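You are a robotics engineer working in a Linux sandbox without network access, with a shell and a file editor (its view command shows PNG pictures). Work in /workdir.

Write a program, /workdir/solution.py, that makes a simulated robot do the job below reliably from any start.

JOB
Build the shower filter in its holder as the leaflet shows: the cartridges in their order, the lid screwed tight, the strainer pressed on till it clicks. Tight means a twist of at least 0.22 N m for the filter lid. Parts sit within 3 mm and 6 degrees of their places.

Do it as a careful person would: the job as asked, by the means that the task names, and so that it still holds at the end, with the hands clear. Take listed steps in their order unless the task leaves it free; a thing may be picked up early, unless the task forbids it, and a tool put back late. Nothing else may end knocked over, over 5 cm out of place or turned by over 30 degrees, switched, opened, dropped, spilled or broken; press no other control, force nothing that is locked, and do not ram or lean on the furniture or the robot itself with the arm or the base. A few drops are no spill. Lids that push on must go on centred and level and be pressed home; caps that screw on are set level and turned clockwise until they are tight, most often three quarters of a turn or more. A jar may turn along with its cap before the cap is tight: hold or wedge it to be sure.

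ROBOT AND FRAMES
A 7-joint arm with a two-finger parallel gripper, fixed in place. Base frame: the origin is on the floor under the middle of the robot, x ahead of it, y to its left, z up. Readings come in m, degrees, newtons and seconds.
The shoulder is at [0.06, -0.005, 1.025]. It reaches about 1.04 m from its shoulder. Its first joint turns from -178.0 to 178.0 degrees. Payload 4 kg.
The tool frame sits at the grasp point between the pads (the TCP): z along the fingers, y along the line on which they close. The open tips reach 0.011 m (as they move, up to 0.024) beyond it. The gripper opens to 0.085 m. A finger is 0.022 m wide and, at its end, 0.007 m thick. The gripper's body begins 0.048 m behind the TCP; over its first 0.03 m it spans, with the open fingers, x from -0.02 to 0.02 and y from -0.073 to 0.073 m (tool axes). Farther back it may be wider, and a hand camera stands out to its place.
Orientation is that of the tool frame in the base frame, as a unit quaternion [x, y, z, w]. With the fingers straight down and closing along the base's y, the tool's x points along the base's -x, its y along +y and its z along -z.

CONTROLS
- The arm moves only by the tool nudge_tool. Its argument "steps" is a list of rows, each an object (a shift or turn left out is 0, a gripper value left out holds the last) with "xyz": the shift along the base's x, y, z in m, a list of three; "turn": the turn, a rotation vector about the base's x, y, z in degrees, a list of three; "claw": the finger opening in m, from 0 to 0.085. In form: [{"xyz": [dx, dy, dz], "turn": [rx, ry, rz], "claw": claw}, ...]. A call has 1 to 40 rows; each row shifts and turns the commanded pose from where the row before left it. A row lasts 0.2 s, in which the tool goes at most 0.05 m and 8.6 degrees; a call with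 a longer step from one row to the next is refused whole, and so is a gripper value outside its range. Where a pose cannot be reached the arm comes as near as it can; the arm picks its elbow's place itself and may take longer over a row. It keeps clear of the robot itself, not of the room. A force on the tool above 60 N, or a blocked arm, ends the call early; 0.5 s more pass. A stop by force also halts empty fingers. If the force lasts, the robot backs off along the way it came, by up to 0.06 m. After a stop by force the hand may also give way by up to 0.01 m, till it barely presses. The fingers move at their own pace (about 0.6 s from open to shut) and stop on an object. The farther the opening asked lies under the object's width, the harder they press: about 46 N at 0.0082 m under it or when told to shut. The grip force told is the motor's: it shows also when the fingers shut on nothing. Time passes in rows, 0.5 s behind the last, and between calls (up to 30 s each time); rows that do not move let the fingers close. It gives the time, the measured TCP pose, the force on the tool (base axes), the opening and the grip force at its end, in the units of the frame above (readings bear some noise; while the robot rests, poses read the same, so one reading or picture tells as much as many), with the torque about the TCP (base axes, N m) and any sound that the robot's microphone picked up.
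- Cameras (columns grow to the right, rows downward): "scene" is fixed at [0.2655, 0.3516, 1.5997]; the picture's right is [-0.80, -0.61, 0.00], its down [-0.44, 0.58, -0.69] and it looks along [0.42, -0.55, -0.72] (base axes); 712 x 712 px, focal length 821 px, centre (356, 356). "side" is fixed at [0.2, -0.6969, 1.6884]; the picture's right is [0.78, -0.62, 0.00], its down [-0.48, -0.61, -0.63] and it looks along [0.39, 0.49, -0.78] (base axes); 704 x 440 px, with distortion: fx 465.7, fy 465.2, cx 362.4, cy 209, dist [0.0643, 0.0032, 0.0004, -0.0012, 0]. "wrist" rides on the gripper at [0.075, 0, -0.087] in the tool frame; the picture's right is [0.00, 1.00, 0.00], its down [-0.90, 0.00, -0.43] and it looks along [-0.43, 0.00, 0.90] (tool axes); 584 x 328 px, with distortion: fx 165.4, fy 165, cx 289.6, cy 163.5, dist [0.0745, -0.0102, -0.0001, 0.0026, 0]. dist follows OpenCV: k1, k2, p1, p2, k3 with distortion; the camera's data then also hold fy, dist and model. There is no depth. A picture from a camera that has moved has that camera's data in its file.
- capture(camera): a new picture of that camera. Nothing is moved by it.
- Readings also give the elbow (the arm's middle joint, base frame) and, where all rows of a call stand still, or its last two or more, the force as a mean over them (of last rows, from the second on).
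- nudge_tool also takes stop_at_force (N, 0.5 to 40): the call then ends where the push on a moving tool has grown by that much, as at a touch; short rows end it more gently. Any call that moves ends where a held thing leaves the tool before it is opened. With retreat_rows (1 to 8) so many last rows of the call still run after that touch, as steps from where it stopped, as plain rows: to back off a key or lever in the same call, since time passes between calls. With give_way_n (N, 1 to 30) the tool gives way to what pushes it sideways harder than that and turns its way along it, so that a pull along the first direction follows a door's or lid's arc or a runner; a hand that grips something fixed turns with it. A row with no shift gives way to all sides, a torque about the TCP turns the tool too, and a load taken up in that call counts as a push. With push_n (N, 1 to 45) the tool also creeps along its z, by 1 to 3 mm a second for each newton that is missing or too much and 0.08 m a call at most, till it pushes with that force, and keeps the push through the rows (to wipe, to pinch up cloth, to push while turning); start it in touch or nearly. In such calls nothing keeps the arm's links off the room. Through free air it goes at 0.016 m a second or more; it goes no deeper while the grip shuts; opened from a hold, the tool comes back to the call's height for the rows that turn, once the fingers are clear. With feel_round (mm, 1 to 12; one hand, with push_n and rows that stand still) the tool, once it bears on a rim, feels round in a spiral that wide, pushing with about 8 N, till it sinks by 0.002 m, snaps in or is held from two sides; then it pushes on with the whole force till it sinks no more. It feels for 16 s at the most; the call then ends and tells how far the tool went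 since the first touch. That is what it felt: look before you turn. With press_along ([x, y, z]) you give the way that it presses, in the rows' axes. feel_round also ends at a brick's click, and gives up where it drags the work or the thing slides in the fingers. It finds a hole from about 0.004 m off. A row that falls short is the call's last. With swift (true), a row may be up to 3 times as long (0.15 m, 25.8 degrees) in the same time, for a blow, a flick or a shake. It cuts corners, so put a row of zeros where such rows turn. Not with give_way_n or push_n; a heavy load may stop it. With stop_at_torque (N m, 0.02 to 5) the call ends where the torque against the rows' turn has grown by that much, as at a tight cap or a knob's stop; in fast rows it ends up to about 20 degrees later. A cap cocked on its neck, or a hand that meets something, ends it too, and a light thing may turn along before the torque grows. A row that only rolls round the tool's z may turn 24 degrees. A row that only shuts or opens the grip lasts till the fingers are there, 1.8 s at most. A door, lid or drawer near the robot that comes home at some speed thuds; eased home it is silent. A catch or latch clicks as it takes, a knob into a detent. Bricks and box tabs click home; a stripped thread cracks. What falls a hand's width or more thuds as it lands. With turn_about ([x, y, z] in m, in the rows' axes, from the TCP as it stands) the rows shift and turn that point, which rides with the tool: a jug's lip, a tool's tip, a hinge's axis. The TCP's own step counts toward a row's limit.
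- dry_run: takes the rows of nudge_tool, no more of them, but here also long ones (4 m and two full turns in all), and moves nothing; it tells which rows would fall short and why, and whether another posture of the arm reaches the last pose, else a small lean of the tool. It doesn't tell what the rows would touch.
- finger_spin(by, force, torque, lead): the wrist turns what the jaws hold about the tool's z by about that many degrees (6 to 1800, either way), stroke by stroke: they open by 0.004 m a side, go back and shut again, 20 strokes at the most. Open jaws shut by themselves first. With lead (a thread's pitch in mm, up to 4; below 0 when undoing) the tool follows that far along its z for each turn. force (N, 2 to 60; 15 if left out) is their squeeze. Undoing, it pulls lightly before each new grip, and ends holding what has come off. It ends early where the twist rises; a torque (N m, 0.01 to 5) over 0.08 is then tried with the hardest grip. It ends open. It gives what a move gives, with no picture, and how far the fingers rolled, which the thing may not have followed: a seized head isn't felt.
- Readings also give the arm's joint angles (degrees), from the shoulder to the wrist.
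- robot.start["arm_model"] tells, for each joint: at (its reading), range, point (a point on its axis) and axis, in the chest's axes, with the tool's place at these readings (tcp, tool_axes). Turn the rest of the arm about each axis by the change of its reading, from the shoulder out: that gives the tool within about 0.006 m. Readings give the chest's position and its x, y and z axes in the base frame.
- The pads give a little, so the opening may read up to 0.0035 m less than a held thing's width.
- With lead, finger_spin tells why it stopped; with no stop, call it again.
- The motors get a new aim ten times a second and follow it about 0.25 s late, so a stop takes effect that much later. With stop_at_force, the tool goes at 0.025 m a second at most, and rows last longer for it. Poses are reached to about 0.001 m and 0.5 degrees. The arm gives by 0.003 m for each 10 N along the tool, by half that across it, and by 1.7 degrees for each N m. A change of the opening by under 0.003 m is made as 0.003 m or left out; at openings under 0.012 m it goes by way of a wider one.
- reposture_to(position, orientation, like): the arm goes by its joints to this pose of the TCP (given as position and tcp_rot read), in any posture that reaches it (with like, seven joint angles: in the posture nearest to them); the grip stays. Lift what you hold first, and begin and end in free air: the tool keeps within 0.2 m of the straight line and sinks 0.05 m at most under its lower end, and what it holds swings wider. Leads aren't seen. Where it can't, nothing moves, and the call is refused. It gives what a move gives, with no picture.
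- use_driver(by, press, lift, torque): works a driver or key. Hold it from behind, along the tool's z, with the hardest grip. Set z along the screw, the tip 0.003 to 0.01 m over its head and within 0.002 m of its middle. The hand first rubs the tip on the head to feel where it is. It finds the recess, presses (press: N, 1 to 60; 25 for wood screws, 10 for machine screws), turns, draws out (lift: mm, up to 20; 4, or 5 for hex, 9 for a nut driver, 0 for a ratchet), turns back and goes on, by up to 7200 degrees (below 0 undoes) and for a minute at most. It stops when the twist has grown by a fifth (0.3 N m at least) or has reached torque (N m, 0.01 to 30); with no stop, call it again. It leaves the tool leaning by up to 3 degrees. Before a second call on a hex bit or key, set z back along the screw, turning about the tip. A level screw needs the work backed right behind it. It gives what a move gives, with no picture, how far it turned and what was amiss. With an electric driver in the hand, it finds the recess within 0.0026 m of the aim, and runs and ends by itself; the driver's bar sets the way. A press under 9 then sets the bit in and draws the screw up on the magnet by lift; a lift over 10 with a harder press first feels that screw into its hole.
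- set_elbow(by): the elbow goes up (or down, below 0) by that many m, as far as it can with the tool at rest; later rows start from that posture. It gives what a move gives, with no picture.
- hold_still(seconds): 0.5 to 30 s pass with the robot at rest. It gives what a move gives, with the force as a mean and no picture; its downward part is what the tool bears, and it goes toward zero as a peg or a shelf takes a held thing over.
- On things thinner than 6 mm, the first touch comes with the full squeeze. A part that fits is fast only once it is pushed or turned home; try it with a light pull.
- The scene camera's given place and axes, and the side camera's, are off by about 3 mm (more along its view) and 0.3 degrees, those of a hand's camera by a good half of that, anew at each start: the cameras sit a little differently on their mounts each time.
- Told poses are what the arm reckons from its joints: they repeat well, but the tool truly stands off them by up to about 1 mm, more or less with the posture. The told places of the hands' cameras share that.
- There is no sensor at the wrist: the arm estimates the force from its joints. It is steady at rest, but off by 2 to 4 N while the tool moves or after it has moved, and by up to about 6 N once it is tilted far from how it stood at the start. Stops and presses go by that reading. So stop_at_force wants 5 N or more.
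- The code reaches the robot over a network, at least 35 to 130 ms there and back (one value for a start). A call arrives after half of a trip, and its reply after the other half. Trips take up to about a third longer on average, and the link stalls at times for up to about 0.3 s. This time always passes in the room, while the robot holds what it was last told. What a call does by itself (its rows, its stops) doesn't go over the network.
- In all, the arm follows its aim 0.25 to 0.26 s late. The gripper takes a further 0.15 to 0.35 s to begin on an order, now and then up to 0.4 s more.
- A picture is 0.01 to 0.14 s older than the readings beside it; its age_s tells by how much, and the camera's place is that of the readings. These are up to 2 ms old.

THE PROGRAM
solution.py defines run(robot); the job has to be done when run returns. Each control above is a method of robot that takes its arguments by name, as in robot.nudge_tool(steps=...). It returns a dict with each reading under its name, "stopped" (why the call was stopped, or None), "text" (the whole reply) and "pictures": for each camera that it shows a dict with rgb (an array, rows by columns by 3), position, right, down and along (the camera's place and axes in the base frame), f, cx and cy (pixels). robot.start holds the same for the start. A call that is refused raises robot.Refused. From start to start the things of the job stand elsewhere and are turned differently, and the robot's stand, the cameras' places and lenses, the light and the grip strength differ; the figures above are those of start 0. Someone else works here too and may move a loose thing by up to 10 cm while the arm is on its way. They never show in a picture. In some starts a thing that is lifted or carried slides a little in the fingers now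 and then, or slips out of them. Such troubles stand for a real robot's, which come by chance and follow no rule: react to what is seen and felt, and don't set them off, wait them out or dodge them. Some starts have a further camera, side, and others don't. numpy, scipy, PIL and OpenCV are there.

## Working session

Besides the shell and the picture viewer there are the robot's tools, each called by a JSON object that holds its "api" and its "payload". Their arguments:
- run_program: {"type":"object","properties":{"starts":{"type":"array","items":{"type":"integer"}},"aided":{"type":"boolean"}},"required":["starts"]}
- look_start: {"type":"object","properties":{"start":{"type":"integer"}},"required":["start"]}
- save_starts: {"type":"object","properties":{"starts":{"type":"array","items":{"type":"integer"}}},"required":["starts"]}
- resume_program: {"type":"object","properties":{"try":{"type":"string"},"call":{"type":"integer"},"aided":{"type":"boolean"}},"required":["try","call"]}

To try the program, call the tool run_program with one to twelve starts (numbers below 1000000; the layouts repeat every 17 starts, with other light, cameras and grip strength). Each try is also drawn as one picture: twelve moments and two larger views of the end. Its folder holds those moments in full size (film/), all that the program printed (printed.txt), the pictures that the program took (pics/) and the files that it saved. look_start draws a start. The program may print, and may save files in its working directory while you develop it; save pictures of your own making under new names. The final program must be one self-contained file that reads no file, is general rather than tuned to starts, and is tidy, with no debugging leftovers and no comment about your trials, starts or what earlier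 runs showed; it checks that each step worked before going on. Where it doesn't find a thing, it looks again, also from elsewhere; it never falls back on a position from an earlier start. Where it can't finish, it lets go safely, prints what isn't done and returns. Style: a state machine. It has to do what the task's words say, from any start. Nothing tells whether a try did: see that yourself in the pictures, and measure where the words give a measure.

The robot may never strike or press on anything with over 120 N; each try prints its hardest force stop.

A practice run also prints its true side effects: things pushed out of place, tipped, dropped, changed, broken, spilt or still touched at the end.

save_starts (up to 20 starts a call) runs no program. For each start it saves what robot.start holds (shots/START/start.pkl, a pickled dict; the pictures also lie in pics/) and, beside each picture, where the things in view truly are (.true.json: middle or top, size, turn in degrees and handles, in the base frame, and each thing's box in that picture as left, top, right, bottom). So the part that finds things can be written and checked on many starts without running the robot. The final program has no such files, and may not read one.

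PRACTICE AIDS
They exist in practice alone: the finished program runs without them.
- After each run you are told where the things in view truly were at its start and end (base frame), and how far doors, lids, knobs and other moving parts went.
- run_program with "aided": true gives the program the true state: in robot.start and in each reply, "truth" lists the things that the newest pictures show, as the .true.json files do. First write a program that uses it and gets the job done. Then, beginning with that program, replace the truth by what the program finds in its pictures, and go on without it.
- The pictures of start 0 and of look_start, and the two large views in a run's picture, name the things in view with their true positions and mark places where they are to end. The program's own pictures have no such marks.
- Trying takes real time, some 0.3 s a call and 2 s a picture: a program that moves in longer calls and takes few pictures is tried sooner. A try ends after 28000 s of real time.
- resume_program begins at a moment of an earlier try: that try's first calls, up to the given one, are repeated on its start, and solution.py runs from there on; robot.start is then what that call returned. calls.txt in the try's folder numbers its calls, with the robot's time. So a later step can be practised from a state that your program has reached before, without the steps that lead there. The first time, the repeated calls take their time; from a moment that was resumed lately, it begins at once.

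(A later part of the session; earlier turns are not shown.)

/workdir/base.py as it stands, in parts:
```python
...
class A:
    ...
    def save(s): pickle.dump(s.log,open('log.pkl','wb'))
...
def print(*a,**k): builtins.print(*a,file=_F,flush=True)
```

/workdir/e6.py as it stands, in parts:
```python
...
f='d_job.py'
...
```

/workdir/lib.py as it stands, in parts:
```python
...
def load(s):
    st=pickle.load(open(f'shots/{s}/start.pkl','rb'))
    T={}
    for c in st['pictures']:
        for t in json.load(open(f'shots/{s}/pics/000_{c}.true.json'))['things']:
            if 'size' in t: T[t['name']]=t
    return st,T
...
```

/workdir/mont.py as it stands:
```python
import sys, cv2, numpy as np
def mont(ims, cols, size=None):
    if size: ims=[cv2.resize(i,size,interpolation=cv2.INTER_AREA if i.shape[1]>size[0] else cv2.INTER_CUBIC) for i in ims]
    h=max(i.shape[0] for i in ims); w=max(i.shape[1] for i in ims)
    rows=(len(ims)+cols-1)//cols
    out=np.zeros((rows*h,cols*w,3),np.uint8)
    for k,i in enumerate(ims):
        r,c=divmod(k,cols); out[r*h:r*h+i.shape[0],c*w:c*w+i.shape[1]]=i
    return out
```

```bash
cd /workdir && cat src/b_vis.py src/b2_find.py src/c_arm.py
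```

```text
class View:
    """A picture with its colours taken relative to the mat's, which cancels
    the light and the camera's colour cast."""

    def __init__(self, picture, correction=0.0):
        self.picture = picture
        self.origin = np.asarray(picture["position"], float) + correction
        self.axes = np.array([picture[key] for key in ("right", "down", "along")])
        rgb = cv2.GaussianBlur(np.float32(picture["rgb"]), (0, 0), 0.6) + 6
        red, green, blue = cv2.split(rgb)
        mat = (green * green > 1.25 * red * blue) & (green > red) & (green > 36)
        self.rgb = rgb / np.median(rgb[mat] if mat.any() else rgb.reshape(-1, 3), 0)

    def sample(self, points):
        """Colours at a grid of base-frame points; NaN outside the picture."""
        picture = self.picture
        local = (points - self.origin) @ self.axes.T
        depth = np.maximum(local[..., 2], 1e-3)
        x, y = local[..., 0] / depth, local[..., 1] / depth
        k1, k2, p1, p2, k3 = picture.get("dist", np.zeros(5))
        r2 = np.minimum(x * x + y * y, 5)
        gain = 1 + r2 * (k1 + r2 * (k2 + r2 * k3))
        x, y = (x * gain + 2 * p1 * x * y + p2 * (r2 + 2 * x * x),
                y * gain + 2 * p2 * x * y + p1 * (r2 + 2 * y * y))
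        columns = picture["cx"] + picture["f"] * x
        rows = picture["cy"] + picture.get("fy", picture["f"]) * y
        return cv2.remap(self.rgb, np.float32(columns), np.float32(rows),
                         cv2.INTER_LINEAR, borderValue=(np.nan,) * 3)

    def pixel_size(self, z):
        return (self.origin[2] - z) / self.picture["f"]


def has_colour(rgb, colour):
    tones = np.log(rgb) @ TONES
    return ((tones > colour[0]) & (tones < colour[1])).all(-1)


def level_grid(centre, half, step):
    half = np.broadcast_to(half, 2)
    ticks = [c + np.arange(-h, h + step, step) for c, h in zip(centre, half)]
    return np.dstack(np.meshgrid(*ticks, indexing="ij"))


@dataclass
class Mat:
    """The work mat; its yaw points away from the robot."""
    centre: np.ndarray
    yaw: float

    def place(self, right, ahead):
        return self.centre + heading(self.yaw - 90) * right + heading(self.yaw) * ahead

    def local(self, points):
        """How far right and ahead of the middle these points lie."""
        return (points[..., :2] - self.centre) @ heading([self.yaw - 90, self.yaw]).T


def find_mat(views):
    """The largest green patch at mat height, once it has the mat's size."""
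    grid = level_grid([0.6, 0.0], [0.5, 1.0], 0.003)
    green = np.zeros(grid.shape[:2], np.uint8)
    for view in views:
        seen = np.uint8(has_colour(view.sample(at(grid, MAT_TOP)), GREEN))
        green |= cv2.morphologyEx(seen, cv2.MORPH_OPEN, np.ones((5, 5)))
        joined = cv2.morphologyEx(green, cv2.MORPH_CLOSE, np.ones((13, 13)))
        count, labels, stats, _ = cv2.connectedComponentsWithStats(joined)
        if count < 2:
            continue
        patch = grid[labels == 1 + np.argmax(stats[1:, cv2.CC_STAT_AREA])]
        centre, size, angle = cv2.minAreaRect(np.int32(np.round(patch * 1000)))
        if np.abs(np.sort(size)[::-1] / 1000 - MAT_SIZE).max() < 0.025:
            across = angle + (90 if size[0] > size[1] else 0)
            return Mat(np.array(centre) / 1000, (across + 90) % 180 - 90)
    return None


def edge_field(view, grid, step, z):
    """The edges on a level grid: numbers up to 1 in size, at twice their normals' angle."""
    tones = view.sample(at(grid, z)) @ CONTRAST
    pixel = view.pixel_size(z)
    along_x, along_y = (np.nan_to_num(cv2.Sobel(tones, -1, *order, scale=pixel / step / 8))
                        for order in ((0, 1), (1, 0)))
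    xx, yy, xy = (along_x ** 2).sum(2), (along_y ** 2).sum(2), (along_x * along_y).sum(2)
    window = 2 * round(1.3 * pixel / step) + 1
    return (xx - yy + 2j * xy) / (cv2.dilate(xx + yy, np.ones((window, window))) + 0.018 ** 2)


def match_edges(field, kernel):
    return cv2.filter2D(field.real, -1, kernel.real) + cv2.filter2D(field.imag, -1, kernel.imag)


def roundness(view, grid, step, radius, z):
    """For each grid point, how fully a level circle round it shows as an edge."""
    ticks = np.arange(-int(radius / step) - 3, int(radius / step) + 4) * step
    offsets = ticks[:, None] + 1j * ticks
    ring = np.exp(-((np.abs(offsets) - radius) / step) ** 2)
    kernel = ring / ring.sum() * np.exp(2j * np.angle(offsets))
    return match_edges(edge_field(view, grid, step, z), kernel)


def colour_share(view, grid, step, radius, z, colour):
    """For each grid point, the share of a level ring round it in that colour."""
    ticks = np.arange(-int(radius / step) - 2, int(radius / step) + 3) * step
    ring = np.float32(np.abs(np.hypot(ticks[:, None], ticks) - radius) < 0.7 * step)
    painted = np.float32(has_colour(view.sample(at(grid, z)), colour))
    return cv2.filter2D(painted, -1, ring / ring.sum())


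def spot(view, part, base, near, reach, allowed=None, by_colour=True):
    """Where within reach it looks most as if the part stood at height base:
    a likeness from 0 to 1, and the place."""
    step = 0.6 * view.pixel_size(base + part.height)
    grid = level_grid(near, reach + part.radius + 0.012, step)
    likeness = np.mean([roundness(view, grid, step, radius, base + height)
                        for radius, height in part.edges], 0)
    for radius, height, colour in part.bands if by_colour else ():
        share = colour_share(view, grid, step, radius, base + height, colour)
        likeness *= np.clip(share / 0.7, 0, 1)
    likeness *= np.abs(grid - near).max(2) <= reach
    if allowed:
        likeness *= allowed(grid)
    return likeness.max(), grid.reshape(-1, 2)[likeness.argmax()]


def spot_seal(view, near, reach, allowed):
    """Like spot, for the seal, which is told by its red alone as it may lie askew."""
    step = 0.0015
    grid = level_grid(near, reach + 0.03, step)
    red = np.float32(has_colour(view.sample(at(grid, PEDESTAL_TOP)), RED))
    ticks = np.arange(-28, 29) * step
    radii = np.hypot(ticks[:, None], ticks)
    kernel = np.interp(radii, [0.013, 0.018, 0.025, 0.031, 0.036, 0.042], [-2, 0.7, 1, 0.7, -1, 0])
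    ring_area = 2 * np.pi * SEAL_MIDLINE * 0.008
    likeness = cv2.filter2D(red, -1, kernel * step ** 2 / ring_area) * allowed(grid)
    return likeness.max(), grid.reshape(-1, 2)[likeness.argmax()]


def silhouette(rims, eye, step):
    """A body's area and edges as seen from the eye, on a level grid through its
    middle. Each drum hides those before it."""
    level = (eye[:2] + (rims[..., :2] - eye[:2]) * eye[2] / (eye[2] - rims[..., 2:])) / step
    half = int(np.abs(level).max()) + 3
    area = edges = 0
    for points in np.int32(4 * (level[..., ::-1] + half) + 2):
        fine = cv2.fillConvexPoly(np.zeros((8 * half + 4,) * 2), cv2.convexHull(points), 1)
        drum = cv2.resize(fine, None, fx=0.25, fy=0.25, interpolation=cv2.INTER_AREA)
        along_x, along_y = np.gradient(drum)
        area = np.maximum(area, drum)
        edges = edges * (1 - drum) + (along_x + 1j * along_y) ** 2
    return area / area.sum(), edges / np.abs(edges).sum()


def spot_fallen(view, body, near, reach, allowed, turn_step):
    """Like spot, for a part that has fallen over: likeness, place, tilt and
    the bearing that its top leans towards."""
    step = 0.7 * view.pixel_size(MAT_TOP)
    grid = level_grid(near, reach + 0.06, step)
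    inside = (np.abs(grid - near).max(2) <= reach) * allowed(grid)
    finds = []
    for tilt in body.tilts:
        middle = body.middle(near, tilt)
        field = edge_field(view, grid, step, middle[2])
        painted = np.float32(has_colour(view.sample(at(grid, middle[2])), body.colour))
        distinct = 1 if tilt == 180 else 180 if len(body.drums) == 1 else 360
        for towards in range(0, distinct, turn_step):
            area, edges = silhouette(body.rims(tilt, towards), view.origin - middle, step)
            share = cv2.filter2D(painted, -1, area)
            likeness = match_edges(field, edges) * np.clip(share / 0.7, 0, 1) * inside
            finds.append((likeness.max(), grid.reshape(-1, 2)[likeness.argmax()], tilt, towards))
    return max(finds, key=lambda find: find[0])


def fit_circle(view, centre, radius, z, ridge=False):
    """Centre and radius of the level circle nearest to the given one, which
    shows as an edge or, with ridge, as a thin bright line."""
    rays = heading(np.arange(0, 360, 4.0))
    design = np.c_[rays, np.ones(len(rays))]
    pixel = view.pixel_size(z)
    for reach in (2.0, 1.5, 1.2):
        radii = radius + pixel * np.linspace(-reach, reach, 31)
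        inner, middle, outer = (
            view.sample(at(centre + rays[:, None] * (radii + side)[:, None], z))
            for side in np.array([-1, 0, 1]) * pixel * (1.4 if ridge else 0.6))
        strength = ((2 * middle - inner - outer)[..., 0] if ridge
                    else np.linalg.norm((outer - inner) @ CONTRAST, axis=2))
        best = np.nan_to_num(strength).argmax(1)
        weights = usable = ((best > 0) & (best < len(radii) - 1)) + 1e-3
        for _ in range(8):
            fit = np.linalg.lstsq(design * weights[:, None], radii[best] * weights, rcond=None)[0]
            weights = usable / (1 + ((design @ fit - radii[best]) / (0.5 * pixel)) ** 2)
        centre, radius = centre + fit[:2], fit[2]
    return centre, radius


def measure(view, part, place, base):
    """The exact middle of a spotted part."""
    radius, height = part.edges[0]
    return fit_circle(view, place, radius, base + height, ridge=part is LID)[0]


def measure_seal(view, place, z):
    """Middle of the red ring near a place, even if part of it is hidden; or None."""
    grid = level_grid(place, 0.042, 0.0005)
    red = grid[has_colour(view.sample(at(grid, z)), RED)]
    for band in (0.014, 0.010, 0.007, 0.005, 0.005):
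        distance = np.linalg.norm(red - place, axis=1)
        wall = np.abs(distance - SEAL_MIDLINE) < band
        if wall.sum() < 400:
            return None
        rays = (red - place)[wall] / distance[wall, None]
        place = place + np.linalg.lstsq(rays, distance[wall] - SEAL_MIDLINE, rcond=None)[0]
    return place


def camera_error(view, tcp, rotation, opening):
    """Shift of the wrist camera on its mount (tool axes) that lays the pads'
    known outlines on the dark fingertips in its picture."""
    along = np.linspace(-0.009, 0.009, 10)[:, None]
    inside, tip = opening / 2 + 0.0007, tip_reach(opening)
    lines = [([0, inside, tip] + along * [1, 0, 0], [0, -0.7, 0.7]),
             ([-0.011, inside, tip - 0.012] + along * [0, 0, 1], [-0.3, -1, 0]),
             ([0.0098, inside + 0.003, tip - 0.001] + along * [0, 0.2, 0], [0.7, 0, 0.7])]
    outline = np.array([[(points + np.array(outward) * side) * [1, finger, 1]
                         for points, outward in lines for finger in (-1, 1)]
                        for side in (-0.0006, 0.0006)]).reshape(-1, 3)
    shift = np.zeros(3)
    for step in (0.0008, 0.0001):
        trials = shift + step * np.mgrid[-9:10, -9:10, -9:10].reshape(3, -1).T
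        points = tcp + (outline - trials[:, None]) @ rotation.as_matrix().T
        dark, light = np.split(np.minimum(view.sample(points)[..., 1], 0.8), 2, axis=1)
        shift = trials[np.nanargmax((light - dark).mean(1))]
    return shift


def hand_outline(opening):
    """Points (tool axes) on the pads, links, body, cable box and camera."""
    half, tip = opening / 2, tip_reach(opening)
    boxes = [((-0.011, 0.011), (half, half + 0.007), (tip - 0.020, tip)),
             ((-0.014, 0.014), (half, half + 0.020), (-0.040, tip - 0.020)),
             ((-0.020, 0.020), (0.0, 0.056 + 0.4 * half), (-0.085, -0.048)),
             ((-0.045, 0.045), (0.0, 0.045), (-0.200, -0.085)),
             ((-0.062, -0.045), (0.0, 0.020), (-0.145, -0.105)),
             ((0.060, 0.090), (0.0, 0.020), (-0.105, -0.070))]
    points = np.vstack([
        np.reshape(np.meshgrid(*(np.linspace(a, b, 2 + int((b - a) / 0.011)) for a, b in box)),
                   (3, -1)).T for box in boxes])
    return np.vstack([points, points * [1, -1, 1]])


class Kinematics:
    """The arm's joint model, used to choose comfortable postures."""

    def __init__(self, start):
        model = start["arm_model"]
        chest = np.array(start["chest axes"])
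        origin = np.array(start["chest position"])
        self.zero = np.array(model["at"])
        self.limits = np.array(model["range"]).T
        self.points = np.array(model["point"]) @ chest + origin
        axes = np.array(model["axis"]) @ chest
        self.axes = axes / np.linalg.norm(axes, axis=1, keepdims=True)
        self.tcp = np.array(model["tcp"]) @ chest + origin
        self.tool = (np.array(model["tool_axes"]) @ chest).T

    def azimuth(self, position):
        return bearing(np.asarray(position)[:2] - self.points[0, :2])

    def forward(self, joints):
        """TCP position, tool axes and Jacobian at these joint angles."""
        spins = Rotation.from_rotvec(self.axes * np.radians(joints - self.zero)[:, None])
        turn, shift, points, axes = np.eye(3), np.zeros(3), [], []
        for point, axis, spin in zip(self.points, self.axes, spins.as_matrix()):
            points.append(turn @ point + shift)
            axes.append(turn @ axis)
            shift = shift + turn @ (point - spin @ point)
            turn = turn @ spin
        tcp = turn @ self.tcp + shift
        return tcp, turn @ self.tool, np.hstack([np.cross(axes, tcp - points), axes]).T

    def posture(self, position, yaw, lean):
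        """Elbow-up joint angles for a pose, or None if it is out of reach."""
        azimuth = self.azimuth(position)
        twist = yaw - azimuth
        joints = np.array([azimuth, 30, 0, 80, -np.clip(twist, -lean, lean), 60, twist])
        wanted = hand(yaw, lean).as_matrix()
        scale = np.array([1, 1, 1, 0.3, 0.3, 0.3])
        ease = np.diag([1, 1, 0.15, 1, 1, 1, 1])
        for _ in range(30):
            tcp, tool, jacobian = self.forward(joints)
            error = scale * np.r_[position - tcp, Rotation.from_matrix(wanted @ tool.T).as_rotvec()]
            if np.linalg.norm(error) < 5e-4:
                return joints
            jacobian = scale[:, None] * jacobian
            damped = jacobian @ ease @ jacobian.T + 1e-4 * np.eye(6)
            step = np.degrees(ease @ jacobian.T @ np.linalg.solve(damped, error))
            joints = np.clip(joints + step * min(1, 20 / np.abs(step).max()), *self.limits)
        return None

    def comfort(self, position, yaw, lean):
        """Degrees to the nearest joint limit or straight wrist; None if out of reach."""
        joints = self.posture(position, yaw, lean)
        if joints is None:
            return None
        return min(np.abs(joints - self.limits).min(), joints[5])


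class Arm:
    """Motions, in terms of TCP position, yaw and lean."""

    def __init__(self, robot):
        self.robot = robot
        self.reading = robot.start
        self.model = Kinematics(robot.start)
        wound = self.model.azimuth(self.position) + self.reading["joint angles"][6]
        yaw, pitch, _ = self.rotation.as_euler("ZYX", degrees=True)
        self.yaw, self.lean = wound + wrap(yaw - wound), -pitch
        self.sounds = ""

    @property
    def position(self):
        return np.array(self.reading["position"])

    @property
    def rotation(self):
        return Rotation.from_quat(self.reading["tcp_rot"])

    @property
    def opening(self):
        return self.reading["gripper_width"]

    def to_tool(self, point):
        return self.rotation.inv().apply(point - self.position)

    def to_base(self, point):
        return self.position + self.rotation.apply(point)

    def nudge(self, rows, **options):
        """Runs the rows; tells whether the call was stopped."""
        for first in range(0, len(rows), 40):
            self.reading = self.robot.nudge_tool(steps=rows[first:first + 40], **options)
            self.sounds += f" {self.reading.get('heard') or ''}".rstrip()
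            if self.reading["stopped"]:
                return True
        return False

    def rows_to(self, position, yaw, lean, step):
        shift = position - self.position
        swing = np.hypot(yaw - self.yaw, lean - self.lean)
        count = int(np.ceil(max(1, np.linalg.norm(shift) / step, swing / 7)))
        slack = (self.rotation * hand(self.yaw, self.lean).inv()).as_rotvec()
        count += int(np.degrees(np.linalg.norm(slack)))
        path = [Rotation.from_rotvec(slack * rest) * hand(*angles) for *angles, rest in
                np.linspace([self.yaw, self.lean, 1], [yaw, lean, 0], count + 1)]
        return [{"xyz": (shift / count).tolist(),
                 "turn": (after * before.inv()).as_rotvec(degrees=True).tolist()}
                for before, after in zip(path, path[1:])]

    def move(self, position, yaw=None, lean=None, claw=None, step=0.04, **options):
        """Goes straight to a pose; tells whether the call was stopped."""
        yaw = self.yaw if yaw is None else yaw
        lean = self.lean if lean is None else lean
        rows = self.rows_to(position, yaw, lean, step)
        if claw is not None:
            rows[0]["claw"] = float(claw)
        self.yaw, self.lean = yaw, lean
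        return self.nudge(rows, **options)

    def can_follow(self, position, yaw, lean, drop):
        """Whether the arm gets to a pose from its present posture, and on down."""
        rows = self.rows_to(position, yaw, lean, 0.04)[:39] + [{"xyz": [0, 0, -float(drop)]}]
        return "would fall short" not in self.robot.dry_run(steps=rows)["text"]

    def is_at(self, position):
        twist = (self.rotation * hand(self.yaw, self.lean).inv()).magnitude()
        return np.linalg.norm(position - self.position) < 0.004 and np.degrees(twist) < 2

    def reposture(self, position, yaw, lean):
        """Goes to a pose in the elbow-up posture; by a detour if there is no direct way."""
        for higher, tilt in ((0, lean), (0.05, 0), (0.12, 0), (0.18, lean)):
            via = position + higher * UP
            joints = self.model.posture(via, yaw, tilt)
            like = {} if joints is None else {"like": joints.tolist()}
            with suppress(self.robot.Refused):
                self.reading = self.robot.reposture_to(
                    position=via.tolist(), orientation=hand(yaw, tilt).as_quat().tolist(), **like)
                self.yaw, self.lean = yaw, tilt
                break
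        self.move(position, yaw, lean)

    def settle(self, position):
        """Trims away the last error; by a small hop, as the arm ignores tiny steps."""
        for _ in range(3):
            error = position - self.position
            if np.linalg.norm(error) > 0.0004:
                self.nudge([{"xyz": (error + 0.0015 * UP).tolist()}, {"xyz": [0, 0, -0.0015]}])

    def press(self, force, **options):
        """Presses straight down and eases off again; returns the reading under load."""
        self.nudge([{}] * 10, push_n=force, press_along=[0, 0, -1], **options)
        loaded = self.reading
        self.nudge([{}] * 6, push_n=3, press_along=[0, 0, -1])
        return loaded

    def roll(self, angle, step, **options):
        """Turns the upright hand about the vertical; returns how far it turned."""
        count = int(np.ceil(max(abs(angle) / step, 1)))
        self.nudge([{"turn": [0, 0, float(angle / count)]}] * count, **options)
        halfway = hand(self.yaw + angle / 2, 0)
        turned = angle / 2 + (self.rotation * halfway.inv()).as_rotvec(degrees=True)[2]
        self.yaw += turned
        return turned

    def release_twist(self, opening):
        """Opens the fingers; returns the torque about the vertical that they bore.
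        As a difference at rest, it is free of the estimate's offset."""
        loaded = self.reading["ft_torque"][2]
        self.grip(opening)
        return loaded - self.reading["ft_torque"][2]

    def grip(self, opening):
        self.nudge([{"claw": float(opening)}])
```

```bash
cd /workdir && ls runs/049_start402/pics | head -150 | tr '\n' ' '; cat dev.py; cat mk.sh fin.py o.sh s.sh r.sh xq.py t6.py
```

```text
000_scene.json 000_scene.png 000_side.json 000_side.png 000_wrist.json 000_wrist.png 006_wrist.json 006_wrist.png 008_wrist.json 008_wrist.png 010_wrist.json 010_wrist.png 011_wrist.json 011_wrist.png 015_wrist.json 015_wrist.png 018_wrist.json 018_wrist.png 021_wrist.json 021_wrist.png 025_wrist.json 025_wrist.png 031_wrist.json 031_wrist.png 035_wrist.json 035_wrist.png 044_wrist.json 044_wrist.png 071_wrist.json 071_wrist.png 080_wrist.json 080_wrist.png 100_wrist.json 100_wrist.png 123_wrist.json 123_wrist.png 149_wrist.json 149_wrist.png 153_wrist.json 153_wrist.png 158_wrist.json 158_wrist.png 167_wrist.json 167_wrist.png 178_wrist.json 178_wrist.png 190_wrist.json 190_wrist.png 195_wrist.json 195_wrist.png 199_wrist.json 199_wrist.png 202_wrist.json 202_wrist.png 207_wrist.json 207_wrist.png 218_wrist.json 218_wrist.png 228_wrist.json 228_wrist.png 240_wrist.json 240_wrist.png 248_wrist.json 248_wrist.png 265_wrist.json 265_wrist.png 269_wrist.json 269_wrist.png 280_wrist.json 280_wrist.png 290_wrist.json 290_wrist.png 302_wrist.json 302_wrist.png 306_wrist.json 306_wrist.png 321_wrist.json 321_wrist.png 326_wrist.json 326_wrist.png 339_wrist.json 339_wrist.png 343_wrist.json 343_wrist.png 346_wrist.json 346_wrist.png 349_wrist.json 349_wrist.png 352_wrist.json 352_wrist.png 356_wrist.json 356_wrist.png 368_wrist.json 368_wrist.png 371_wrist.json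 371_wrist.png 374_wrist.json 374_wrist.png 377_wrist.json 377_wrist.png 380_wrist.json 380_wrist.png 383_wrist.json 383_wrist.png 387_wrist.json 387_wrist.png 390_wrist.json 390_wrist.png 393_wrist.json 393_wrist.png 396_wrist.json 396_wrist.png 399_wrist.json 399_wrist.png 402_wrist.json 402_wrist.png 405_wrist.json 405_wrist.png 409_wrist.json 409_wrist.png 412_wrist.json 412_wrist.png 415_wrist.json 415_wrist.png 418_wrist.json 418_wrist.png 421_wrist.json 421_wrist.png 424_wrist.json 424_wrist.png 427_wrist.json 427_wrist.png 430_wrist.json 430_wrist.png 433_wrist.json 433_wrist.png 437_wrist.json 437_wrist.png 440_wrist.json 440_wrist.png 443_wrist.json 443_wrist.png 446_wrist.json 446_wrist.png 449_wrist.json 449_wrist.png 452_wrist.json 452_wrist.png 455_wrist.json 455_wrist.png 

# ---- development wrapper
import pickle as _pk, sys as _sys, traceback as _tb
np.set_printoptions(precision=4,suppress=True)
_F=open('out.txt','w')
_SKIP=('t','position','tcp_rot','force','ft_torque','gripper_width','gripper_force','stopped','text','pictures','truth','joint angles','elbow','chest position','chest axes','arm_model','mean force')
def dbg(*a): 
    import builtins; builtins.print(*a,file=_F,flush=True)
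def truth(part):
    for n,t in SPY.T.items():
        if n.replace('filter ','')==part.name: return 'TRUE %s z%.3f tilt %s yaw %s%s'%(t['centre'][:2],t['foot_top_z'][0],t['tilt'],t['yaw'],'' if n in SPY.seen else ' (old)')
    return ''
class _Spy:
    def __init__(s,r):
        s._r=r; s.start=r.start; s.Refused=r.Refused; s.T={}; s.log=[]; s.last=r.start; s.n=0; s._truth(r.start)
    def _truth(s,o):
        tr=o.get('truth') or []
        if isinstance(tr,dict): tr=tr.get('things',tr)
        s.seen=[t['name'] for t in tr]
        for t in tr: s.T[t['name']]=t
    def __getattr__(s,n):
        def f(**k):
            s.n+=1
            if s.n>1500: raise RuntimeError('practice call limit')
            try: o=getattr(s._r,n)(**k)
            except s.Refused as e: dbg(' ',s.n,n,'REFUSED',e); raise
            s._truth(o)
            fr=_sys._getframe(1); who=[]
            while fr and fr.f_code.co_name not in ('run',): who.append(fr.f_code.co_name); fr=fr.f_back
            who='/'.join(reversed([w for w in who if w!='nudge']))
            if n=='capture':
                p=dict(o['pictures'][k['camera']]); p.update(tcp=s.last['position'],q=s.last['tcp_rot'],w=s.last['gripper_width'],truth=dict(s.T),seen=s.seen,cam=k['camera'])
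                dbg(' ',s.n,who,'PIC',len(s.log),k['camera']); s.log.append((who,p))
            elif 'position' in o and n!='dry_run':
                s.last=o
                dbg(' ',s.n,who,'t',o['t'],o['position'],'F',o['force'],'M',o['ft_torque'],'w',o['gripper_width'],o['gripper_force'],'J',[int(x) for x in o['joint angles']],(o['stopped'] or '')[:90],*[f'{q}={o[q]}' for q in o if q not in _SKIP and not q.startswith(('joints allow','stopped'))])
                if n=='finger_spin' or 'feel_round' in k: dbg('    TEXT',o['text'].replace('\n',' | '))
            else: dbg(' ',s.n,who,n,{q:o[q] for q in o if q not in ('truth','pictures')})
            return o
        return f
_run=run
def run(robot):
    global SPY
    SPY=_Spy(robot)
    try: _run(SPY)
    except Exception: dbg(_tb.format_exc()); raise
    finally: _pk.dump(SPY.log,open('log.pkl','wb'))
cd /workdir; cat src/a_head.py src/a2_parts.py src/b_vis.py src/b2_find.py src/c_arm.py $(ls src/d_*.py 2>/dev/null) > m.py; cat m.py dev.py > solution.py
# fin.py : the final file, without the practice lines
lines=[l for l in open('m.py') if not l.rstrip().endswith('#D')]
open('solution.py','w').write(''.join(lines))
# o.sh rundir : short log
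grep -vE '^  [0-9]+ |^   note' $1/out.txt | tr '\n' '~' | sed -e "s/~   / | /g" -e "s/STATE ('\([a-z_]*\)', \([0-9]\))/\1\2/g" | tr '~' '\n' | cut -c1-${2:-220}; cat $1/printed.txt
# s.sh prefix : one-line-ish summaries
for d in runs/$1_*; do echo "== $d: $(cat $d/printed.txt | cut -c1-70)"; grep -E "left the tool" $d/out.txt | grep -v press | sed -e 's/F \[.*M \[[^]]*\]//' -e 's/J \[[^]]*\]//' -e 's/: the held.*measured one//' | cut -c1-140; grep STATE $d/out.txt | sed -e "s/STATE ('\([a-z_]*\)', \([0-9]\))/\1\2/" | sort | uniq -c | awk '$1>1{printf "%s x%s, ",$2,$1}'; grep '   stroke' $d/out.txt | tail -4 | awk '{printf "%s:%s ",$2,$3}'; grep -E '   pressed' $d/out.txt | awk '{printf "P%s ",$2}'; echo; done
for d in runs/$1_*; do echo == $d; sh o.sh $d 230 | sed -n '/DROPPED\|RESULT/,$p' | grep -vE '^(seek|let_go)7$|^pick7' | sed -e 's/ z0\.[0-9]*//'; done
# practice harness: goes on from a resumed moment with the parts that are still loose
def run(robot):
    robot.start=dict(robot.start); robot.start['pictures']={c:robot.capture(camera=c)['pictures'][c] for c in ('scene','wrist')}
    B=Build(robot); B.rise(); B.find_workplace(); B.calibrate()
    T={n.replace('filter ',''):t for n,t in SPY.T.items()}; B.axis=np.array(T['foot']['centre'][:2])
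    B.todo=[p for p in LEAFLET_ORDER if p is not SEAL and p not in CARTRIDGES and (p.name not in T or apart(np.array(T[p.name]['centre']),B.axis)>.01)]
    if LID not in B.todo: B.todo=[STRAINER]
    B.pedestal=B.search([B.look()],PEDESTAL)[1]
    B.work_yaw=B.best(YAWS,lambda yaw:B.merit(at(B.axis,SEAL.seat),yaw,0.06))
    B.find_workplace=B.survey; B.maybe_on_filter=True; B.run()
import pickle,numpy as np,sys,glob
from multiprocessing import Pool
exec(open('m.py').read()); cv2.setNumThreads(1)
OUT=[]
def dbg(*a): OUT.append(a)
def truth(p): return ''
def job(f):
    L=pickle.load(open(f,'rb')); T=L[-1][1]['truth']; b=T['filter work board']; T0=L[8][1]['truth']
    B=Build.__new__(Build); B.mat=Mat(np.array(b['centre'][:2]),b['yaw']+90); B.axis=np.array(T['filter foot']['centre'][:2])
    B.pedestal=np.array(T0['red seal']['centre'][:2]); views=[View(p) for w,p in L[4:8]]; r=[]
    for part in BODIES:
        B.places={q:np.array(t['centre'][:2]) for n,t in T0.items() for q in LEAFLET_ORDER if q.name==n.replace('filter ','')}
        B.todo=[part]+list(LEAFLET_ORDER); B.note_fallen(views); o=OUT[-1]
        r.append('%s %.2f %s'%(part.name[:3],o[1],(B.mat.local(o[2])*100).round().astype(int).tolist() if o[1]>.18 else ''))
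    return f[5:17]+' '+' | '.join(r)
for o in Pool(2).imap(job,sorted(glob.glob('runs/040*/log.pkl'))): print(o,flush=True)
```

```bash
cd /workdir && python3 - <<'E'
from PIL import Image, ImageDraw
import glob
ns=['265','269','280','290','302','306','321','326','339','343','346','352']
fs=sorted(glob.glob('runs/049_start402/pics/*_wrist.png'))
print([f[-13:-10] for f in fs][24:50])
W=Image.new('RGB',(584*3,328*4))
for i,n in enumerate(ns):
    im=Image.open(f'runs/049_start402/pics/{n}_wrist.png').convert('RGB'); ImageDraw.Draw(im).text((5,5),n,fill='red'); W.paste(im,(584*(i%3),328*(i//3)))
W.save('/tmp/m402.png')
E
grep -c . runs/049_start402/calls.txt; grep capture runs/049_start402/calls.txt | awk '{printf "%s ",$1}' | cut -c1-400
```

```text
['202', '207', '218', '228', '240', '248', '265', '269', '280', '290', '302', '306', '321', '326', '339', '343', '346', '349', '352', '356', '368', '371', '374', '377', '380', '383']
597
5 7 9 10 13 16 19 22 26 30 37 60 68 83 103 125 129 133 141 151 162 166 170 173 177 187 197 208 215 230 234 244 254 265 269 283 287 300 303 306 309 312 316 327 330 333 336 339 342 345 348 351 354 357 360 363 366 369 372 375 378 381 384 387 390 393 396 399 402 405 408 411 414 417 420 423 426 429 432 435 438 441 444 447 450 453 456 459 462 465 468 471 474 477 480 483 486 489 492 495 498 501 504 507 5
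```

View /tmp/m402.png

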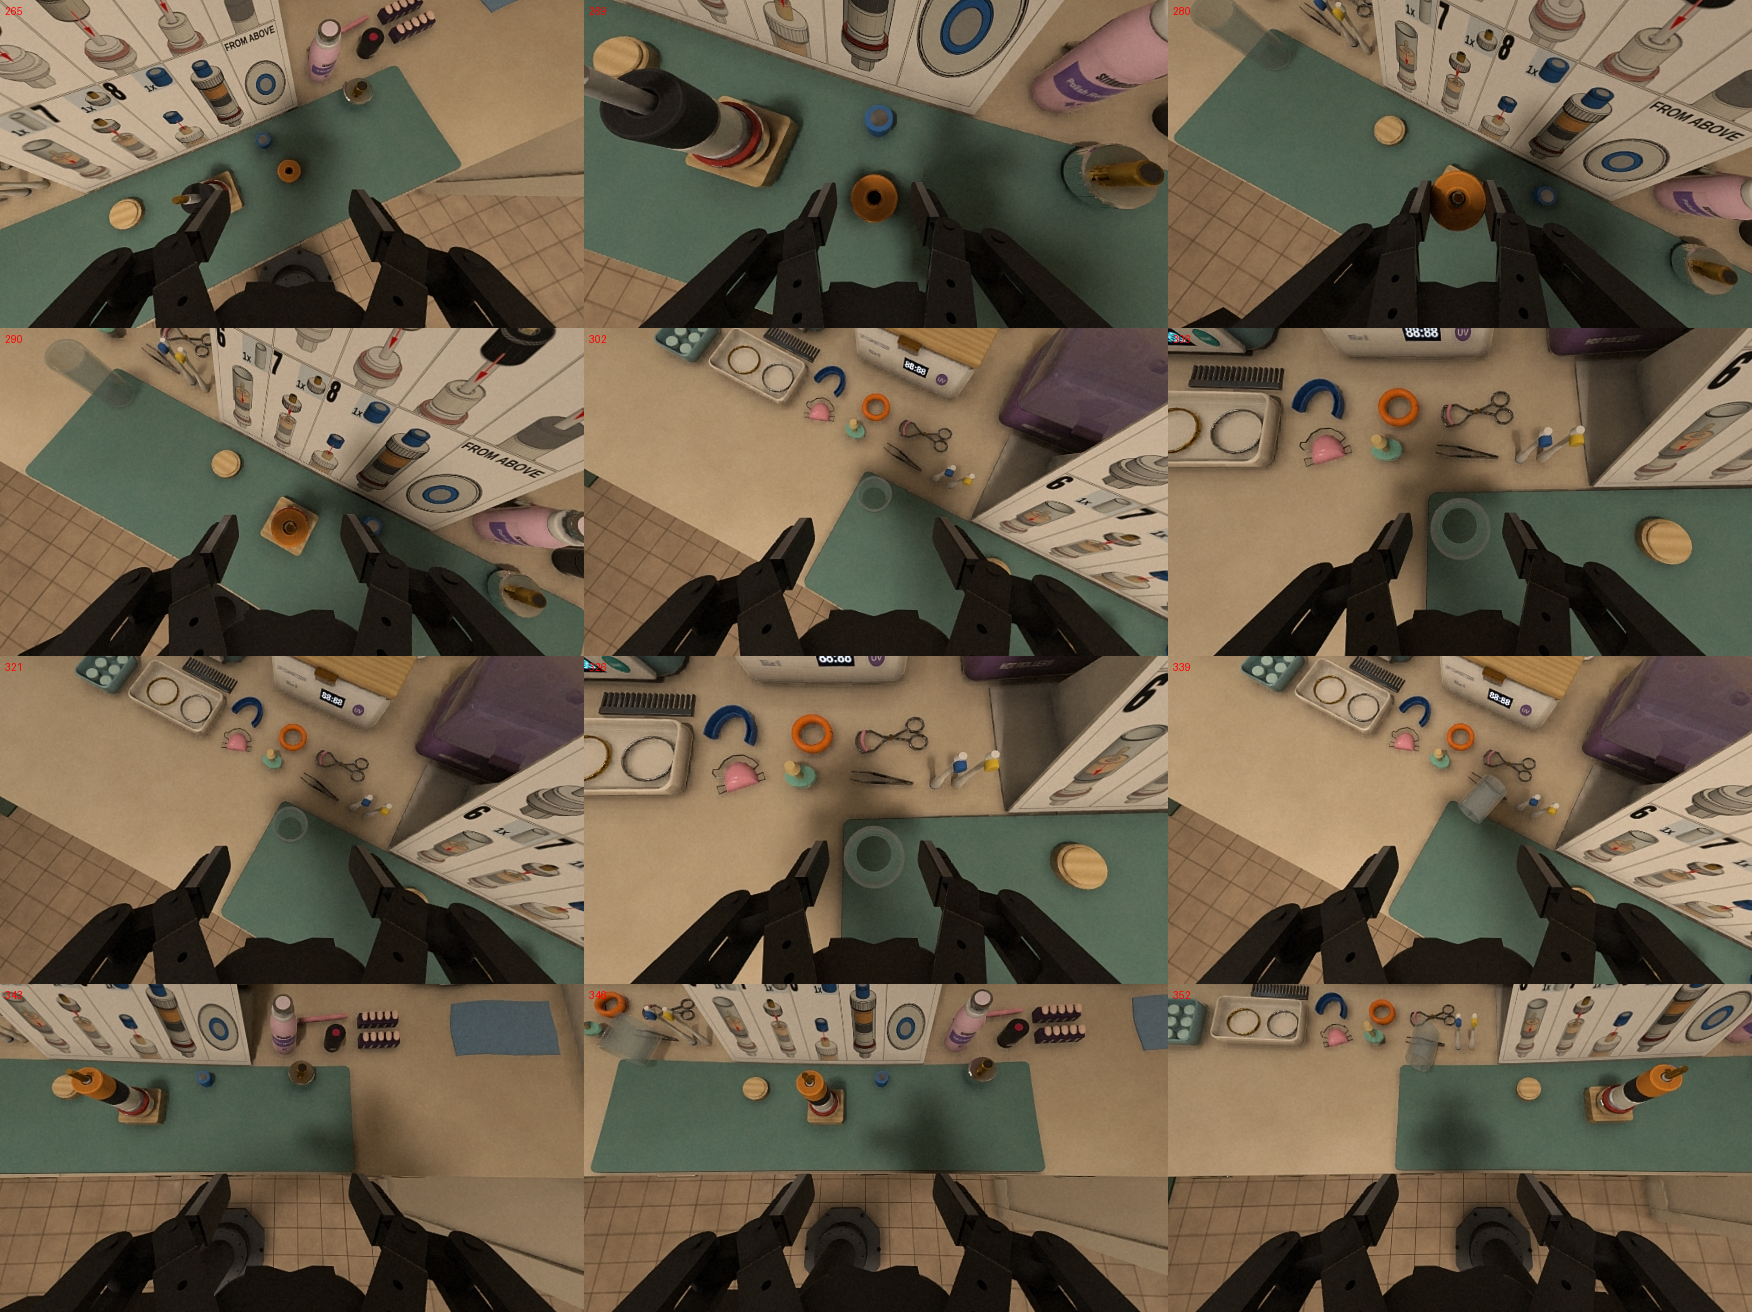

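```bash
cd /workdir && sh mk.sh && python3 -c "import ast;ast.parse(open('solution.py').read())" && echo dev build
```

```text
dev build
```

{"api": "run_program", "payload": {"starts": [402,404,408], "aided": true}}

```text
start 402: the program ran to its end; ended at 677 s after 455 calls; force stops 0; side effects: none; picture: runs/050_start402/film.png
truly, at the start (base frame, m): red seal middle [0.611, 0.071, 0.819], turned -89.0 degrees; white filter cartridge middle [0.482, -0.459, 0.818], turned 129.0 degrees; black filter cartridge middle [0.496, 0.034, 0.818], turned -146.0 degrees; orange filter cartridge middle [0.564, -0.217, 0.818], turned -78.0 degrees; clear sleeve middle [0.625, 0.31, 0.844], turned -28.0 degrees; filter lid middle [0.653, -0.4, 0.825], turned -159.0 degrees; blue strainer middle [0.638, -0.194, 0.816], turned 153.0 degrees; filter foot middle [0.573, -0.079, 0.868], turned -89.0 degrees; filter work board middle [0.558, -0.079, 0.812], turned -89.0 degrees
truly, at the end (base frame, m): red seal middle [0.573, -0.079, 0.841], turned 112.0 degrees; white filter cartridge middle [0.573, -0.079, 0.859], turned 157.0 degrees; black filter cartridge middle [0.573, -0.079, 0.879], turned -63.0 degrees; orange filter cartridge middle [0.573, -0.08, 0.899], turned -82.0 degrees; clear sleeve middle [0.573, -0.079, 0.88], turned -5.0 degrees; filter lid middle [0.573, -0.079, 0.929], turned -167.0 degrees; blue strainer middle [0.573, -0.079, 0.941], turned 163.0 degrees; filter foot middle [0.573, -0.079, 0.868], turned -92.0 degrees; filter work board middle [0.558, -0.079, 0.812], turned -89.0 degrees; filter leaflet middle [0.776, -0.076, 0.933], turned -89.0 degrees
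truly, parts that move: dabber dish slides from 0 (shut) to 4 (open) mm: -0 at the start, -0 to -0 on the way, -0 at the end; nail care drawer slides from 0 (shut) to 425 (open) mm: 0 at the start, 0 to 0 on the way, 0 at the end; wax warmer dial turns from 0 (shut) to 140 (open) degrees: 0 at the start, 0 to 0 on the way, 0 at the end; roller set lid turns from 0 (shut) to 92 (open) degrees: -0 at the start, -0 to -0 on the way, -0 at the end; makeup drawer slides from 0 (shut) to 425 (open) mm: 0 at the start, 0 to 0 on the way, 0 at the end; sanitizer start button slides from 0 (shut) to 2 (open) mm: -0 at the start, -0 to -0 on the way, -0 at the end; wax warmer lid turns from 0 (shut) to 100 (open) degrees: -0 at the start, -0 to -0 on the way, -0 at the end
The shower filter is built.

start 404: the program ran to its end; ended at 806 s after 537 calls; force stops 0; side effects: none; picture: runs/050_start404/film.png
truly, at the start (base frame, m): red seal middle [0.613, 0.172, 0.819], turned -84.0 degrees; white filter cartridge middle [0.658, -0.045, 0.818], turned -104.0 degrees; black filter cartridge middle [0.444, 0.303, 0.818], turned -114.0 degrees; orange filter cartridge middle [0.676, -0.159, 0.818], turned 125.0 degrees; clear sleeve middle [0.613, 0.372, 0.844], turned 54.0 degrees; filter lid middle [0.502, 0.055, 0.825], turned -148.0 degrees; blue strainer middle [0.511, -0.353, 0.816], turned -161.0 degrees; filter foot middle [0.59, 0.018, 0.868], turned -83.0 degrees; filter work board middle [0.576, 0.016, 0.812], turned -83.0 degrees
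truly, at the end (base frame, m): red seal middle [0.591, 0.018, 0.841], turned -69.0 degrees; white filter cartridge middle [0.591, 0.019, 0.859], turned 134.0 degrees; black filter cartridge middle [0.591, 0.018, 0.879], turned -150.0 degrees; orange filter cartridge middle [0.591, 0.018, 0.899], turned 67.0 degrees; clear sleeve middle [0.591, 0.018, 0.88], turned -95.0 degrees; filter lid middle [0.591, 0.018, 0.929], turned 164.0 degrees; blue strainer middle [0.591, 0.018, 0.941], turned 150.0 degrees; filter foot middle [0.591, 0.018, 0.868], turned -86.0 degrees; filter work board middle [0.576, 0.016, 0.812], turned -83.0 degrees; filter leaflet middle [0.794, 0.041, 0.933], turned -84.0 degrees
truly, parts that move: dabber dish slides from 0 (shut) to 4 (open) mm: -0 at the start, -0 to -0 on the way, -0 at the end; nail care drawer slides from 0 (shut) to 425 (open) mm: 0 at the start, 0 to 0 on the way, 0 at the end; wax warmer dial turns from 0 (shut) to 140 (open) degrees: 0 at the start, 0 to 0 on the way, 0 at the end; roller set lid turns from 0 (shut) to 92 (open) degrees: -0 at the start, -0 to -0 on the way, -0 at the end; sanitizer start button slides from 0 (shut) to 2 (open) mm: -0 at the start, -0 to -0 on the way, -0 at the end; makeup drawer slides from 0 (shut) to 425 (open) mm: 0 at the start, 0 to 0 on the way, 0 at the end; wax warmer lid turns from 0 (shut) to 100 (open) degrees: -0 at the start, -0 to -0 on the way, -0 at the end
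The shower filter is built.

start 408: the program ran to its end; ended at 639 s after 423 calls; force stops 0; side effects: none; picture: runs/050_start408/film.png
truly, at the start (base frame, m): red seal middle [0.725, -0.13, 0.819], turned -97.0 degrees; white filter cartridge middle [0.581, -0.333, 0.818], turned 26.0 degrees; black filter cartridge middle [0.673, 0.123, 0.818], turned -164.0 degrees; orange filter cartridge middle [0.642, -0.636, 0.818], turned 112.0 degrees; clear sleeve middle [0.748, 0.105, 0.844], turned -113.0 degrees; filter lid middle [0.593, -0.223, 0.825], turned 74.0 degrees; blue strainer middle [0.669, -0.346, 0.816], turned 79.0 degrees
truly, at the end (base frame, m): red seal middle [0.669, -0.276, 0.841], turned 174.0 degrees; white filter cartridge middle [0.668, -0.275, 0.859], turned -47.0 degrees; black filter cartridge middle [0.668, -0.275, 0.879], turned 160.0 degrees; orange filter cartridge middle [0.667, -0.275, 0.899], turned 99.0 degrees; clear sleeve middle [0.668, -0.274, 0.88], turned -161.0 degrees; filter lid middle [0.668, -0.275, 0.929], turned 31.0 degrees; blue strainer middle [0.668, -0.275, 0.941], turned -21.0 degrees; filter foot middle [0.668, -0.275, 0.868], turned -99.0 degrees; filter work board middle [0.653, -0.273, 0.812], turned -96.0 degrees; filter leaflet middle [0.87, -0.298, 0.933], turned -96.0 degrees
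truly, parts that move: dabber dish slides from 0 (shut) to 4 (open) mm: -0 at the start, -0 to -0 on the way, -0 at the end; nail care drawer slides from 0 (shut) to 425 (open) mm: 0 at the start, 0 to 0 on the way, 0 at the end; roller set lid turns from 0 (shut) to 92 (open) degrees: -0 at the start, -0 to -0 on the way, -0 at the end; sanitizer start button slides from 0 (shut) to 2 (open) mm: -0 at the start, -0 to -0 on the way, -0 at the end; makeup drawer slides from 0 (shut) to 425 (open) mm: 0 at the start, 0 to 0 on the way, 0 at the end; wax warmer lid turns from 0 (shut) to 100 (open) degrees: -0 at the start, -0 to -0 on the way, -0 at the end
The shower filter is built.
```

```bash
cd /workdir && cp final_v2.py solution.py && sh s.sh 050; sh o.sh runs/050_start402 200 | grep -n '3' | sed -n 1,80p | grep -E '^[0-9]+:[a-z_]+3' ; for s in 400 401 403 404 405 406 407 408 409 410 411; do echo -n "$s: $(wc -l < runs/049_start$s/calls.txt) calls, $(grep -c capture runs/049_start$s/calls.txt) pics; "; done
```

```text
== runs/050_start402: The shower filter is built.
  81 fit_seal/travel/rise/move t 99.8 [0.6083, 0.0905, 1.014]  w 0.0 40.3  stopped in row 4
fit_seal7 x2, pick_seal7 x2, seek7 x2, 1451:0.17 1463:0.31 1475:0.4 1487:0.5 P22 P20 P32 
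== runs/050_start404: The shower filter is built.
  227 put_back/lower/move t 320.4 [0.6739, -0.1598, 0.9824]  w 0.0292 0.0  stopped in row 7 heard=thud
  277 carry/travel/move t 389.6 [0.5963, 0.1867, 1.0125]  w 0.0433 0.1  stopped in row 5 heard=thud
carry3 x2, carry4 x3, check_seat3 x2, fit4 x3, let_go3 x2, pick3 x2, pick4 x2, seek3 x4, seek4 x2, survey3 x2, 1464:0.24 1476:0.18 1488:0.39 1499:0.48 P22 P20 P32 P45 
== runs/050_start408: The shower filter is built.
1464:0.26 1476:0.31 1487:0.36 1500:0.39 P22 P20 
35:seek3
36:pick3 | plan (0, 35.0) 17.0 | close 0.69 [0.6251 0.3094] TRUE [0.625, 0.31] z0.808 tilt 0 yaw -28.0
37:carry3 | plan 30 16.7 | held 0.41 [ 0.2 -0.3] TRUE [0.573, -0.079] z0.939 tilt 1 yaw 2.0
38:fit3 | down [-0.1 -1.5  0.7]
39:check_seat3 | seat 0.32 [ 5.2 -0.1] TRUE [0.572, -0.079] z0.843 tilt 0 yaw 1.0 | top -0.3 0.4
40:next_part3
400: 447 calls, 44 pics; 401: 422 calls, 41 pics; 403: 438 calls, 43 pics; 404: 598 calls, 74 pics; 405: 493 calls, 62 pics; 406: 436 calls, 44 pics; 407: 419 calls, 41 pics; 408: 595 calls, 78 pics; 409: 443 calls, 44 pics; 410: 442 calls, 46 pics; 411: 453 calls, 45 pics; 
```

```bash
cd /workdir && cat lib.py | head -30; cat runs/049_start402/pics/339_wrist.json; ls shots | tr '\n' ' '; python3 - <<'E'
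import pickle,glob
L=pickle.load(open('runs/050_start402/log.pkl','rb')); T=L[-1][1]['truth']
for n,t in T.items(): print(n,t['centre'],t.get('size'),t.get('foot_top_z'))
from PIL import Image
fs=sorted(glob.glob('runs/049_*/pics/018_wrist.png'))+sorted(glob.glob('runs/040_*/pics/018_wrist.png'))
W=Image.new('RGB',(438*4,150*6))
for i,f in enumerate(fs[:24]): W.paste(Image.open(f).convert('RGB').crop((0,0,584,200)).resize((438,150)),(438*(i%4),150*(i//4)))
W.save('/tmp/tables.png'); print(len(fs))
E
```

```text
import pickle, json, numpy as np, cv2, glob
from mont import mont
def load(s):
    st=pickle.load(open(f'shots/{s}/start.pkl','rb'))
    T={}
    for c in st['pictures']:
        for t in json.load(open(f'shots/{s}/pics/000_{c}.true.json'))['things']:
            if 'size' in t: T[t['name']]=t
    return st,T
def proj(p,X):
    X=np.asarray(X,float)-np.asarray(p['position'])
    z=X@np.asarray(p['along']); x=X@np.asarray(p['right'])/z; y=X@np.asarray(p['down'])/z
    if 'dist' in p:
        k1,k2,p1,p2,k3=p['dist']; r2=x*x+y*y; g=1+k1*r2+k2*r2*r2+k3*r2**3
        x,y=x*g+2*p1*x*y+p2*(r2+2*x*x), y*g+p1*(r2+2*y*y)+2*p2*x*y
    return np.stack([p['cx']+p['f']*x,p['cy']+p.get('fy',p['f'])*y],-1)
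def sideview(p,c,z0,z1,half=.035,ppm=8000):
    c=np.array(c,float); d=c-p['position']; d[2]=0; d/=np.linalg.norm(d); u=np.array([d[1],-d[0],0])
    U,Z=np.meshgrid(np.arange(-half,half,1/ppm),np.arange(z1,z0,-1/ppm))
    X=c*[1,1,0]+U[...,None]*u+Z[...,None]*np.array([0,0,1.])
    uv=proj(p,X).astype(np.float32)
    im=cv2.remap(p['rgb'][...,::-1].copy(),uv[...,0],uv[...,1],cv2.INTER_CUBIC)
    im=np.clip(im*1.4,0,255).astype(np.uint8)
    for z in np.arange(np.ceil(z0*200)/200,z1,.005):
        r=int(round((z1-z)*ppm)); 
        for x in np.arange(-half,half,.005): cv2.circle(im,(int(round((x+half)*ppm)),r),1,(0,255,255) if abs(x)>1e-6 else (0,0,255),-1)
        cv2.putText(im,'%.0f'%(z*1000),(0,r+4),0,.4,(255,255,255))
    return im
def plan(p,c,z,half=.04,n=380,gain=1.6):
    g=np.linspace(half,-half,n); X,Y=np.meshgrid(c[0]+g,c[1]+g,indexing='ij')
{"position": [0.5899, 0.2936, 1.1285], "right": [0.4849, -0.8746, 0.0037], "down": [-0.8619, -0.4786, -0.1676], "along": [0.1483, 0.0781, -0.9858], "f": 165.4, "cx": 289.6, "cy": 163.5, "fy": 165.0, "dist": [0.0745, -0.0102, -0.0001, 0.0026, 0], "model": "radial", "age_s": 0.017}0 1 10 11 113 12 13 14 15 16 2 3 4 5 6 7 8 9 red seal [0.573, -0.079, 0.841] [0.056, 0.054, 0.005] [0.838, 0.843]
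white filter cartridge [0.573, -0.079, 0.859] [0.042, 0.04, 0.02] [0.849, 0.869]
black filter cartridge [0.572, -0.079, 0.879] [0.042, 0.04, 0.02] [0.869, 0.889]
orange filter cartridge [0.573, -0.08, 0.899] [0.042, 0.04, 0.02] [0.889, 0.909]
clear sleeve [0.573, -0.079, 0.88] [0.054, 0.052, 0.073] [0.843, 0.916]
filter lid [0.573, -0.079, 0.929] [0.053, 0.053, 0.034] [0.912, 0.946]
blue strainer [0.573, -0.079, 0.942] [0.028, 0.028, 0.017] [0.933, 0.95]
filter foot [0.573, -0.079, 0.868] [0.058, 0.058, 0.12] [0.808, 0.928]
filter work board [0.558, -0.079, 0.812] [0.86, 0.236, 0.024] [0.8, 0.824]
filter leaflet [0.776, -0.076, 0.933] [0.42, 0.193, 0.265] [0.8, 1.065]
spare toothbrush head [0.719, 0.223, 0.838] [0.014, 0.014, 0.076] [0.8, 0.876]
dabber dish [0.738, -0.362, 0.89] None None
nail care drawer [0.667, -0.177, 0.659] None None
polish remover dabber [0.738, -0.362, 0.841] [0.054, 0.054, 0.083] [0.8, 0.883]
wax warmer dial [0.871, -0.22, 0.841] None None
gel pot lid [0.74, -0.472, 0.827] [0.043, 0.043, 0.009] [0.822, 0.831]
gel polish pot [0.74, -0.472, 0.811] [0.042, 0.042, 0.022] [0.8, 0.822]
first false fingernail [0.791, -0.539, 0.82] [0.012, 0.021, 0.003] [0.818, 0.821]
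second false fingernail [0.741, -0.556, 0.82] [0.012, 0.021, 0.003] [0.818, 0.821]
third false fingernail [0.741, -0.572, 0.82] [0.012, 0.021, 0.003] [0.818, 0.821]
tweezers [0.728, 0.299, 0.803] [0.017, 0.091, 0.006] [0.8, 0.806]
pacifier [0.727, 0.408, 0.823] [0.042, 0.032, 0.046] [0.8, 0.846]
eyelash curler [0.793, 0.284, 0.803] [0.057, 0.109, 0.008] [0.799, 0.807]
roller set lid [0.956, 0.061, 0.89] None None
hot roller set [0.957, 0.061, 0.823] [0.225, 0.15, 0.046] [0.8, 0.846]
makeup drawer [0.66, 0.336, 0.659] None None
sanitizer start button [0.883, 0.305, 0.838] None None
press-on nail stand [0.741, -0.572, 0.809] [0.085, 0.028, 0.018] [0.8, 0.818]
fourth false fingernail [0.741, -0.588, 0.82] [0.012, 0.021, 0.003] [0.818, 0.821]
teething ring [0.797, 0.399, 0.806] [0.066, 0.066, 0.017] [0.798, 0.814]
dental retainer [0.74, 0.5, 0.805] [0.064, 0.051, 0.011] [0.8, 0.811]
mouth guard [0.809, 0.509, 0.806] [0.061, 0.052, 0.011] [0.8, 0.811]
nail gel brush [0.799, -0.431, 0.805] [0.01, 0.15, 0.01] [0.8, 0.81]
wax warmer lid [0.96, -0.229, 0.909] None None
18
```

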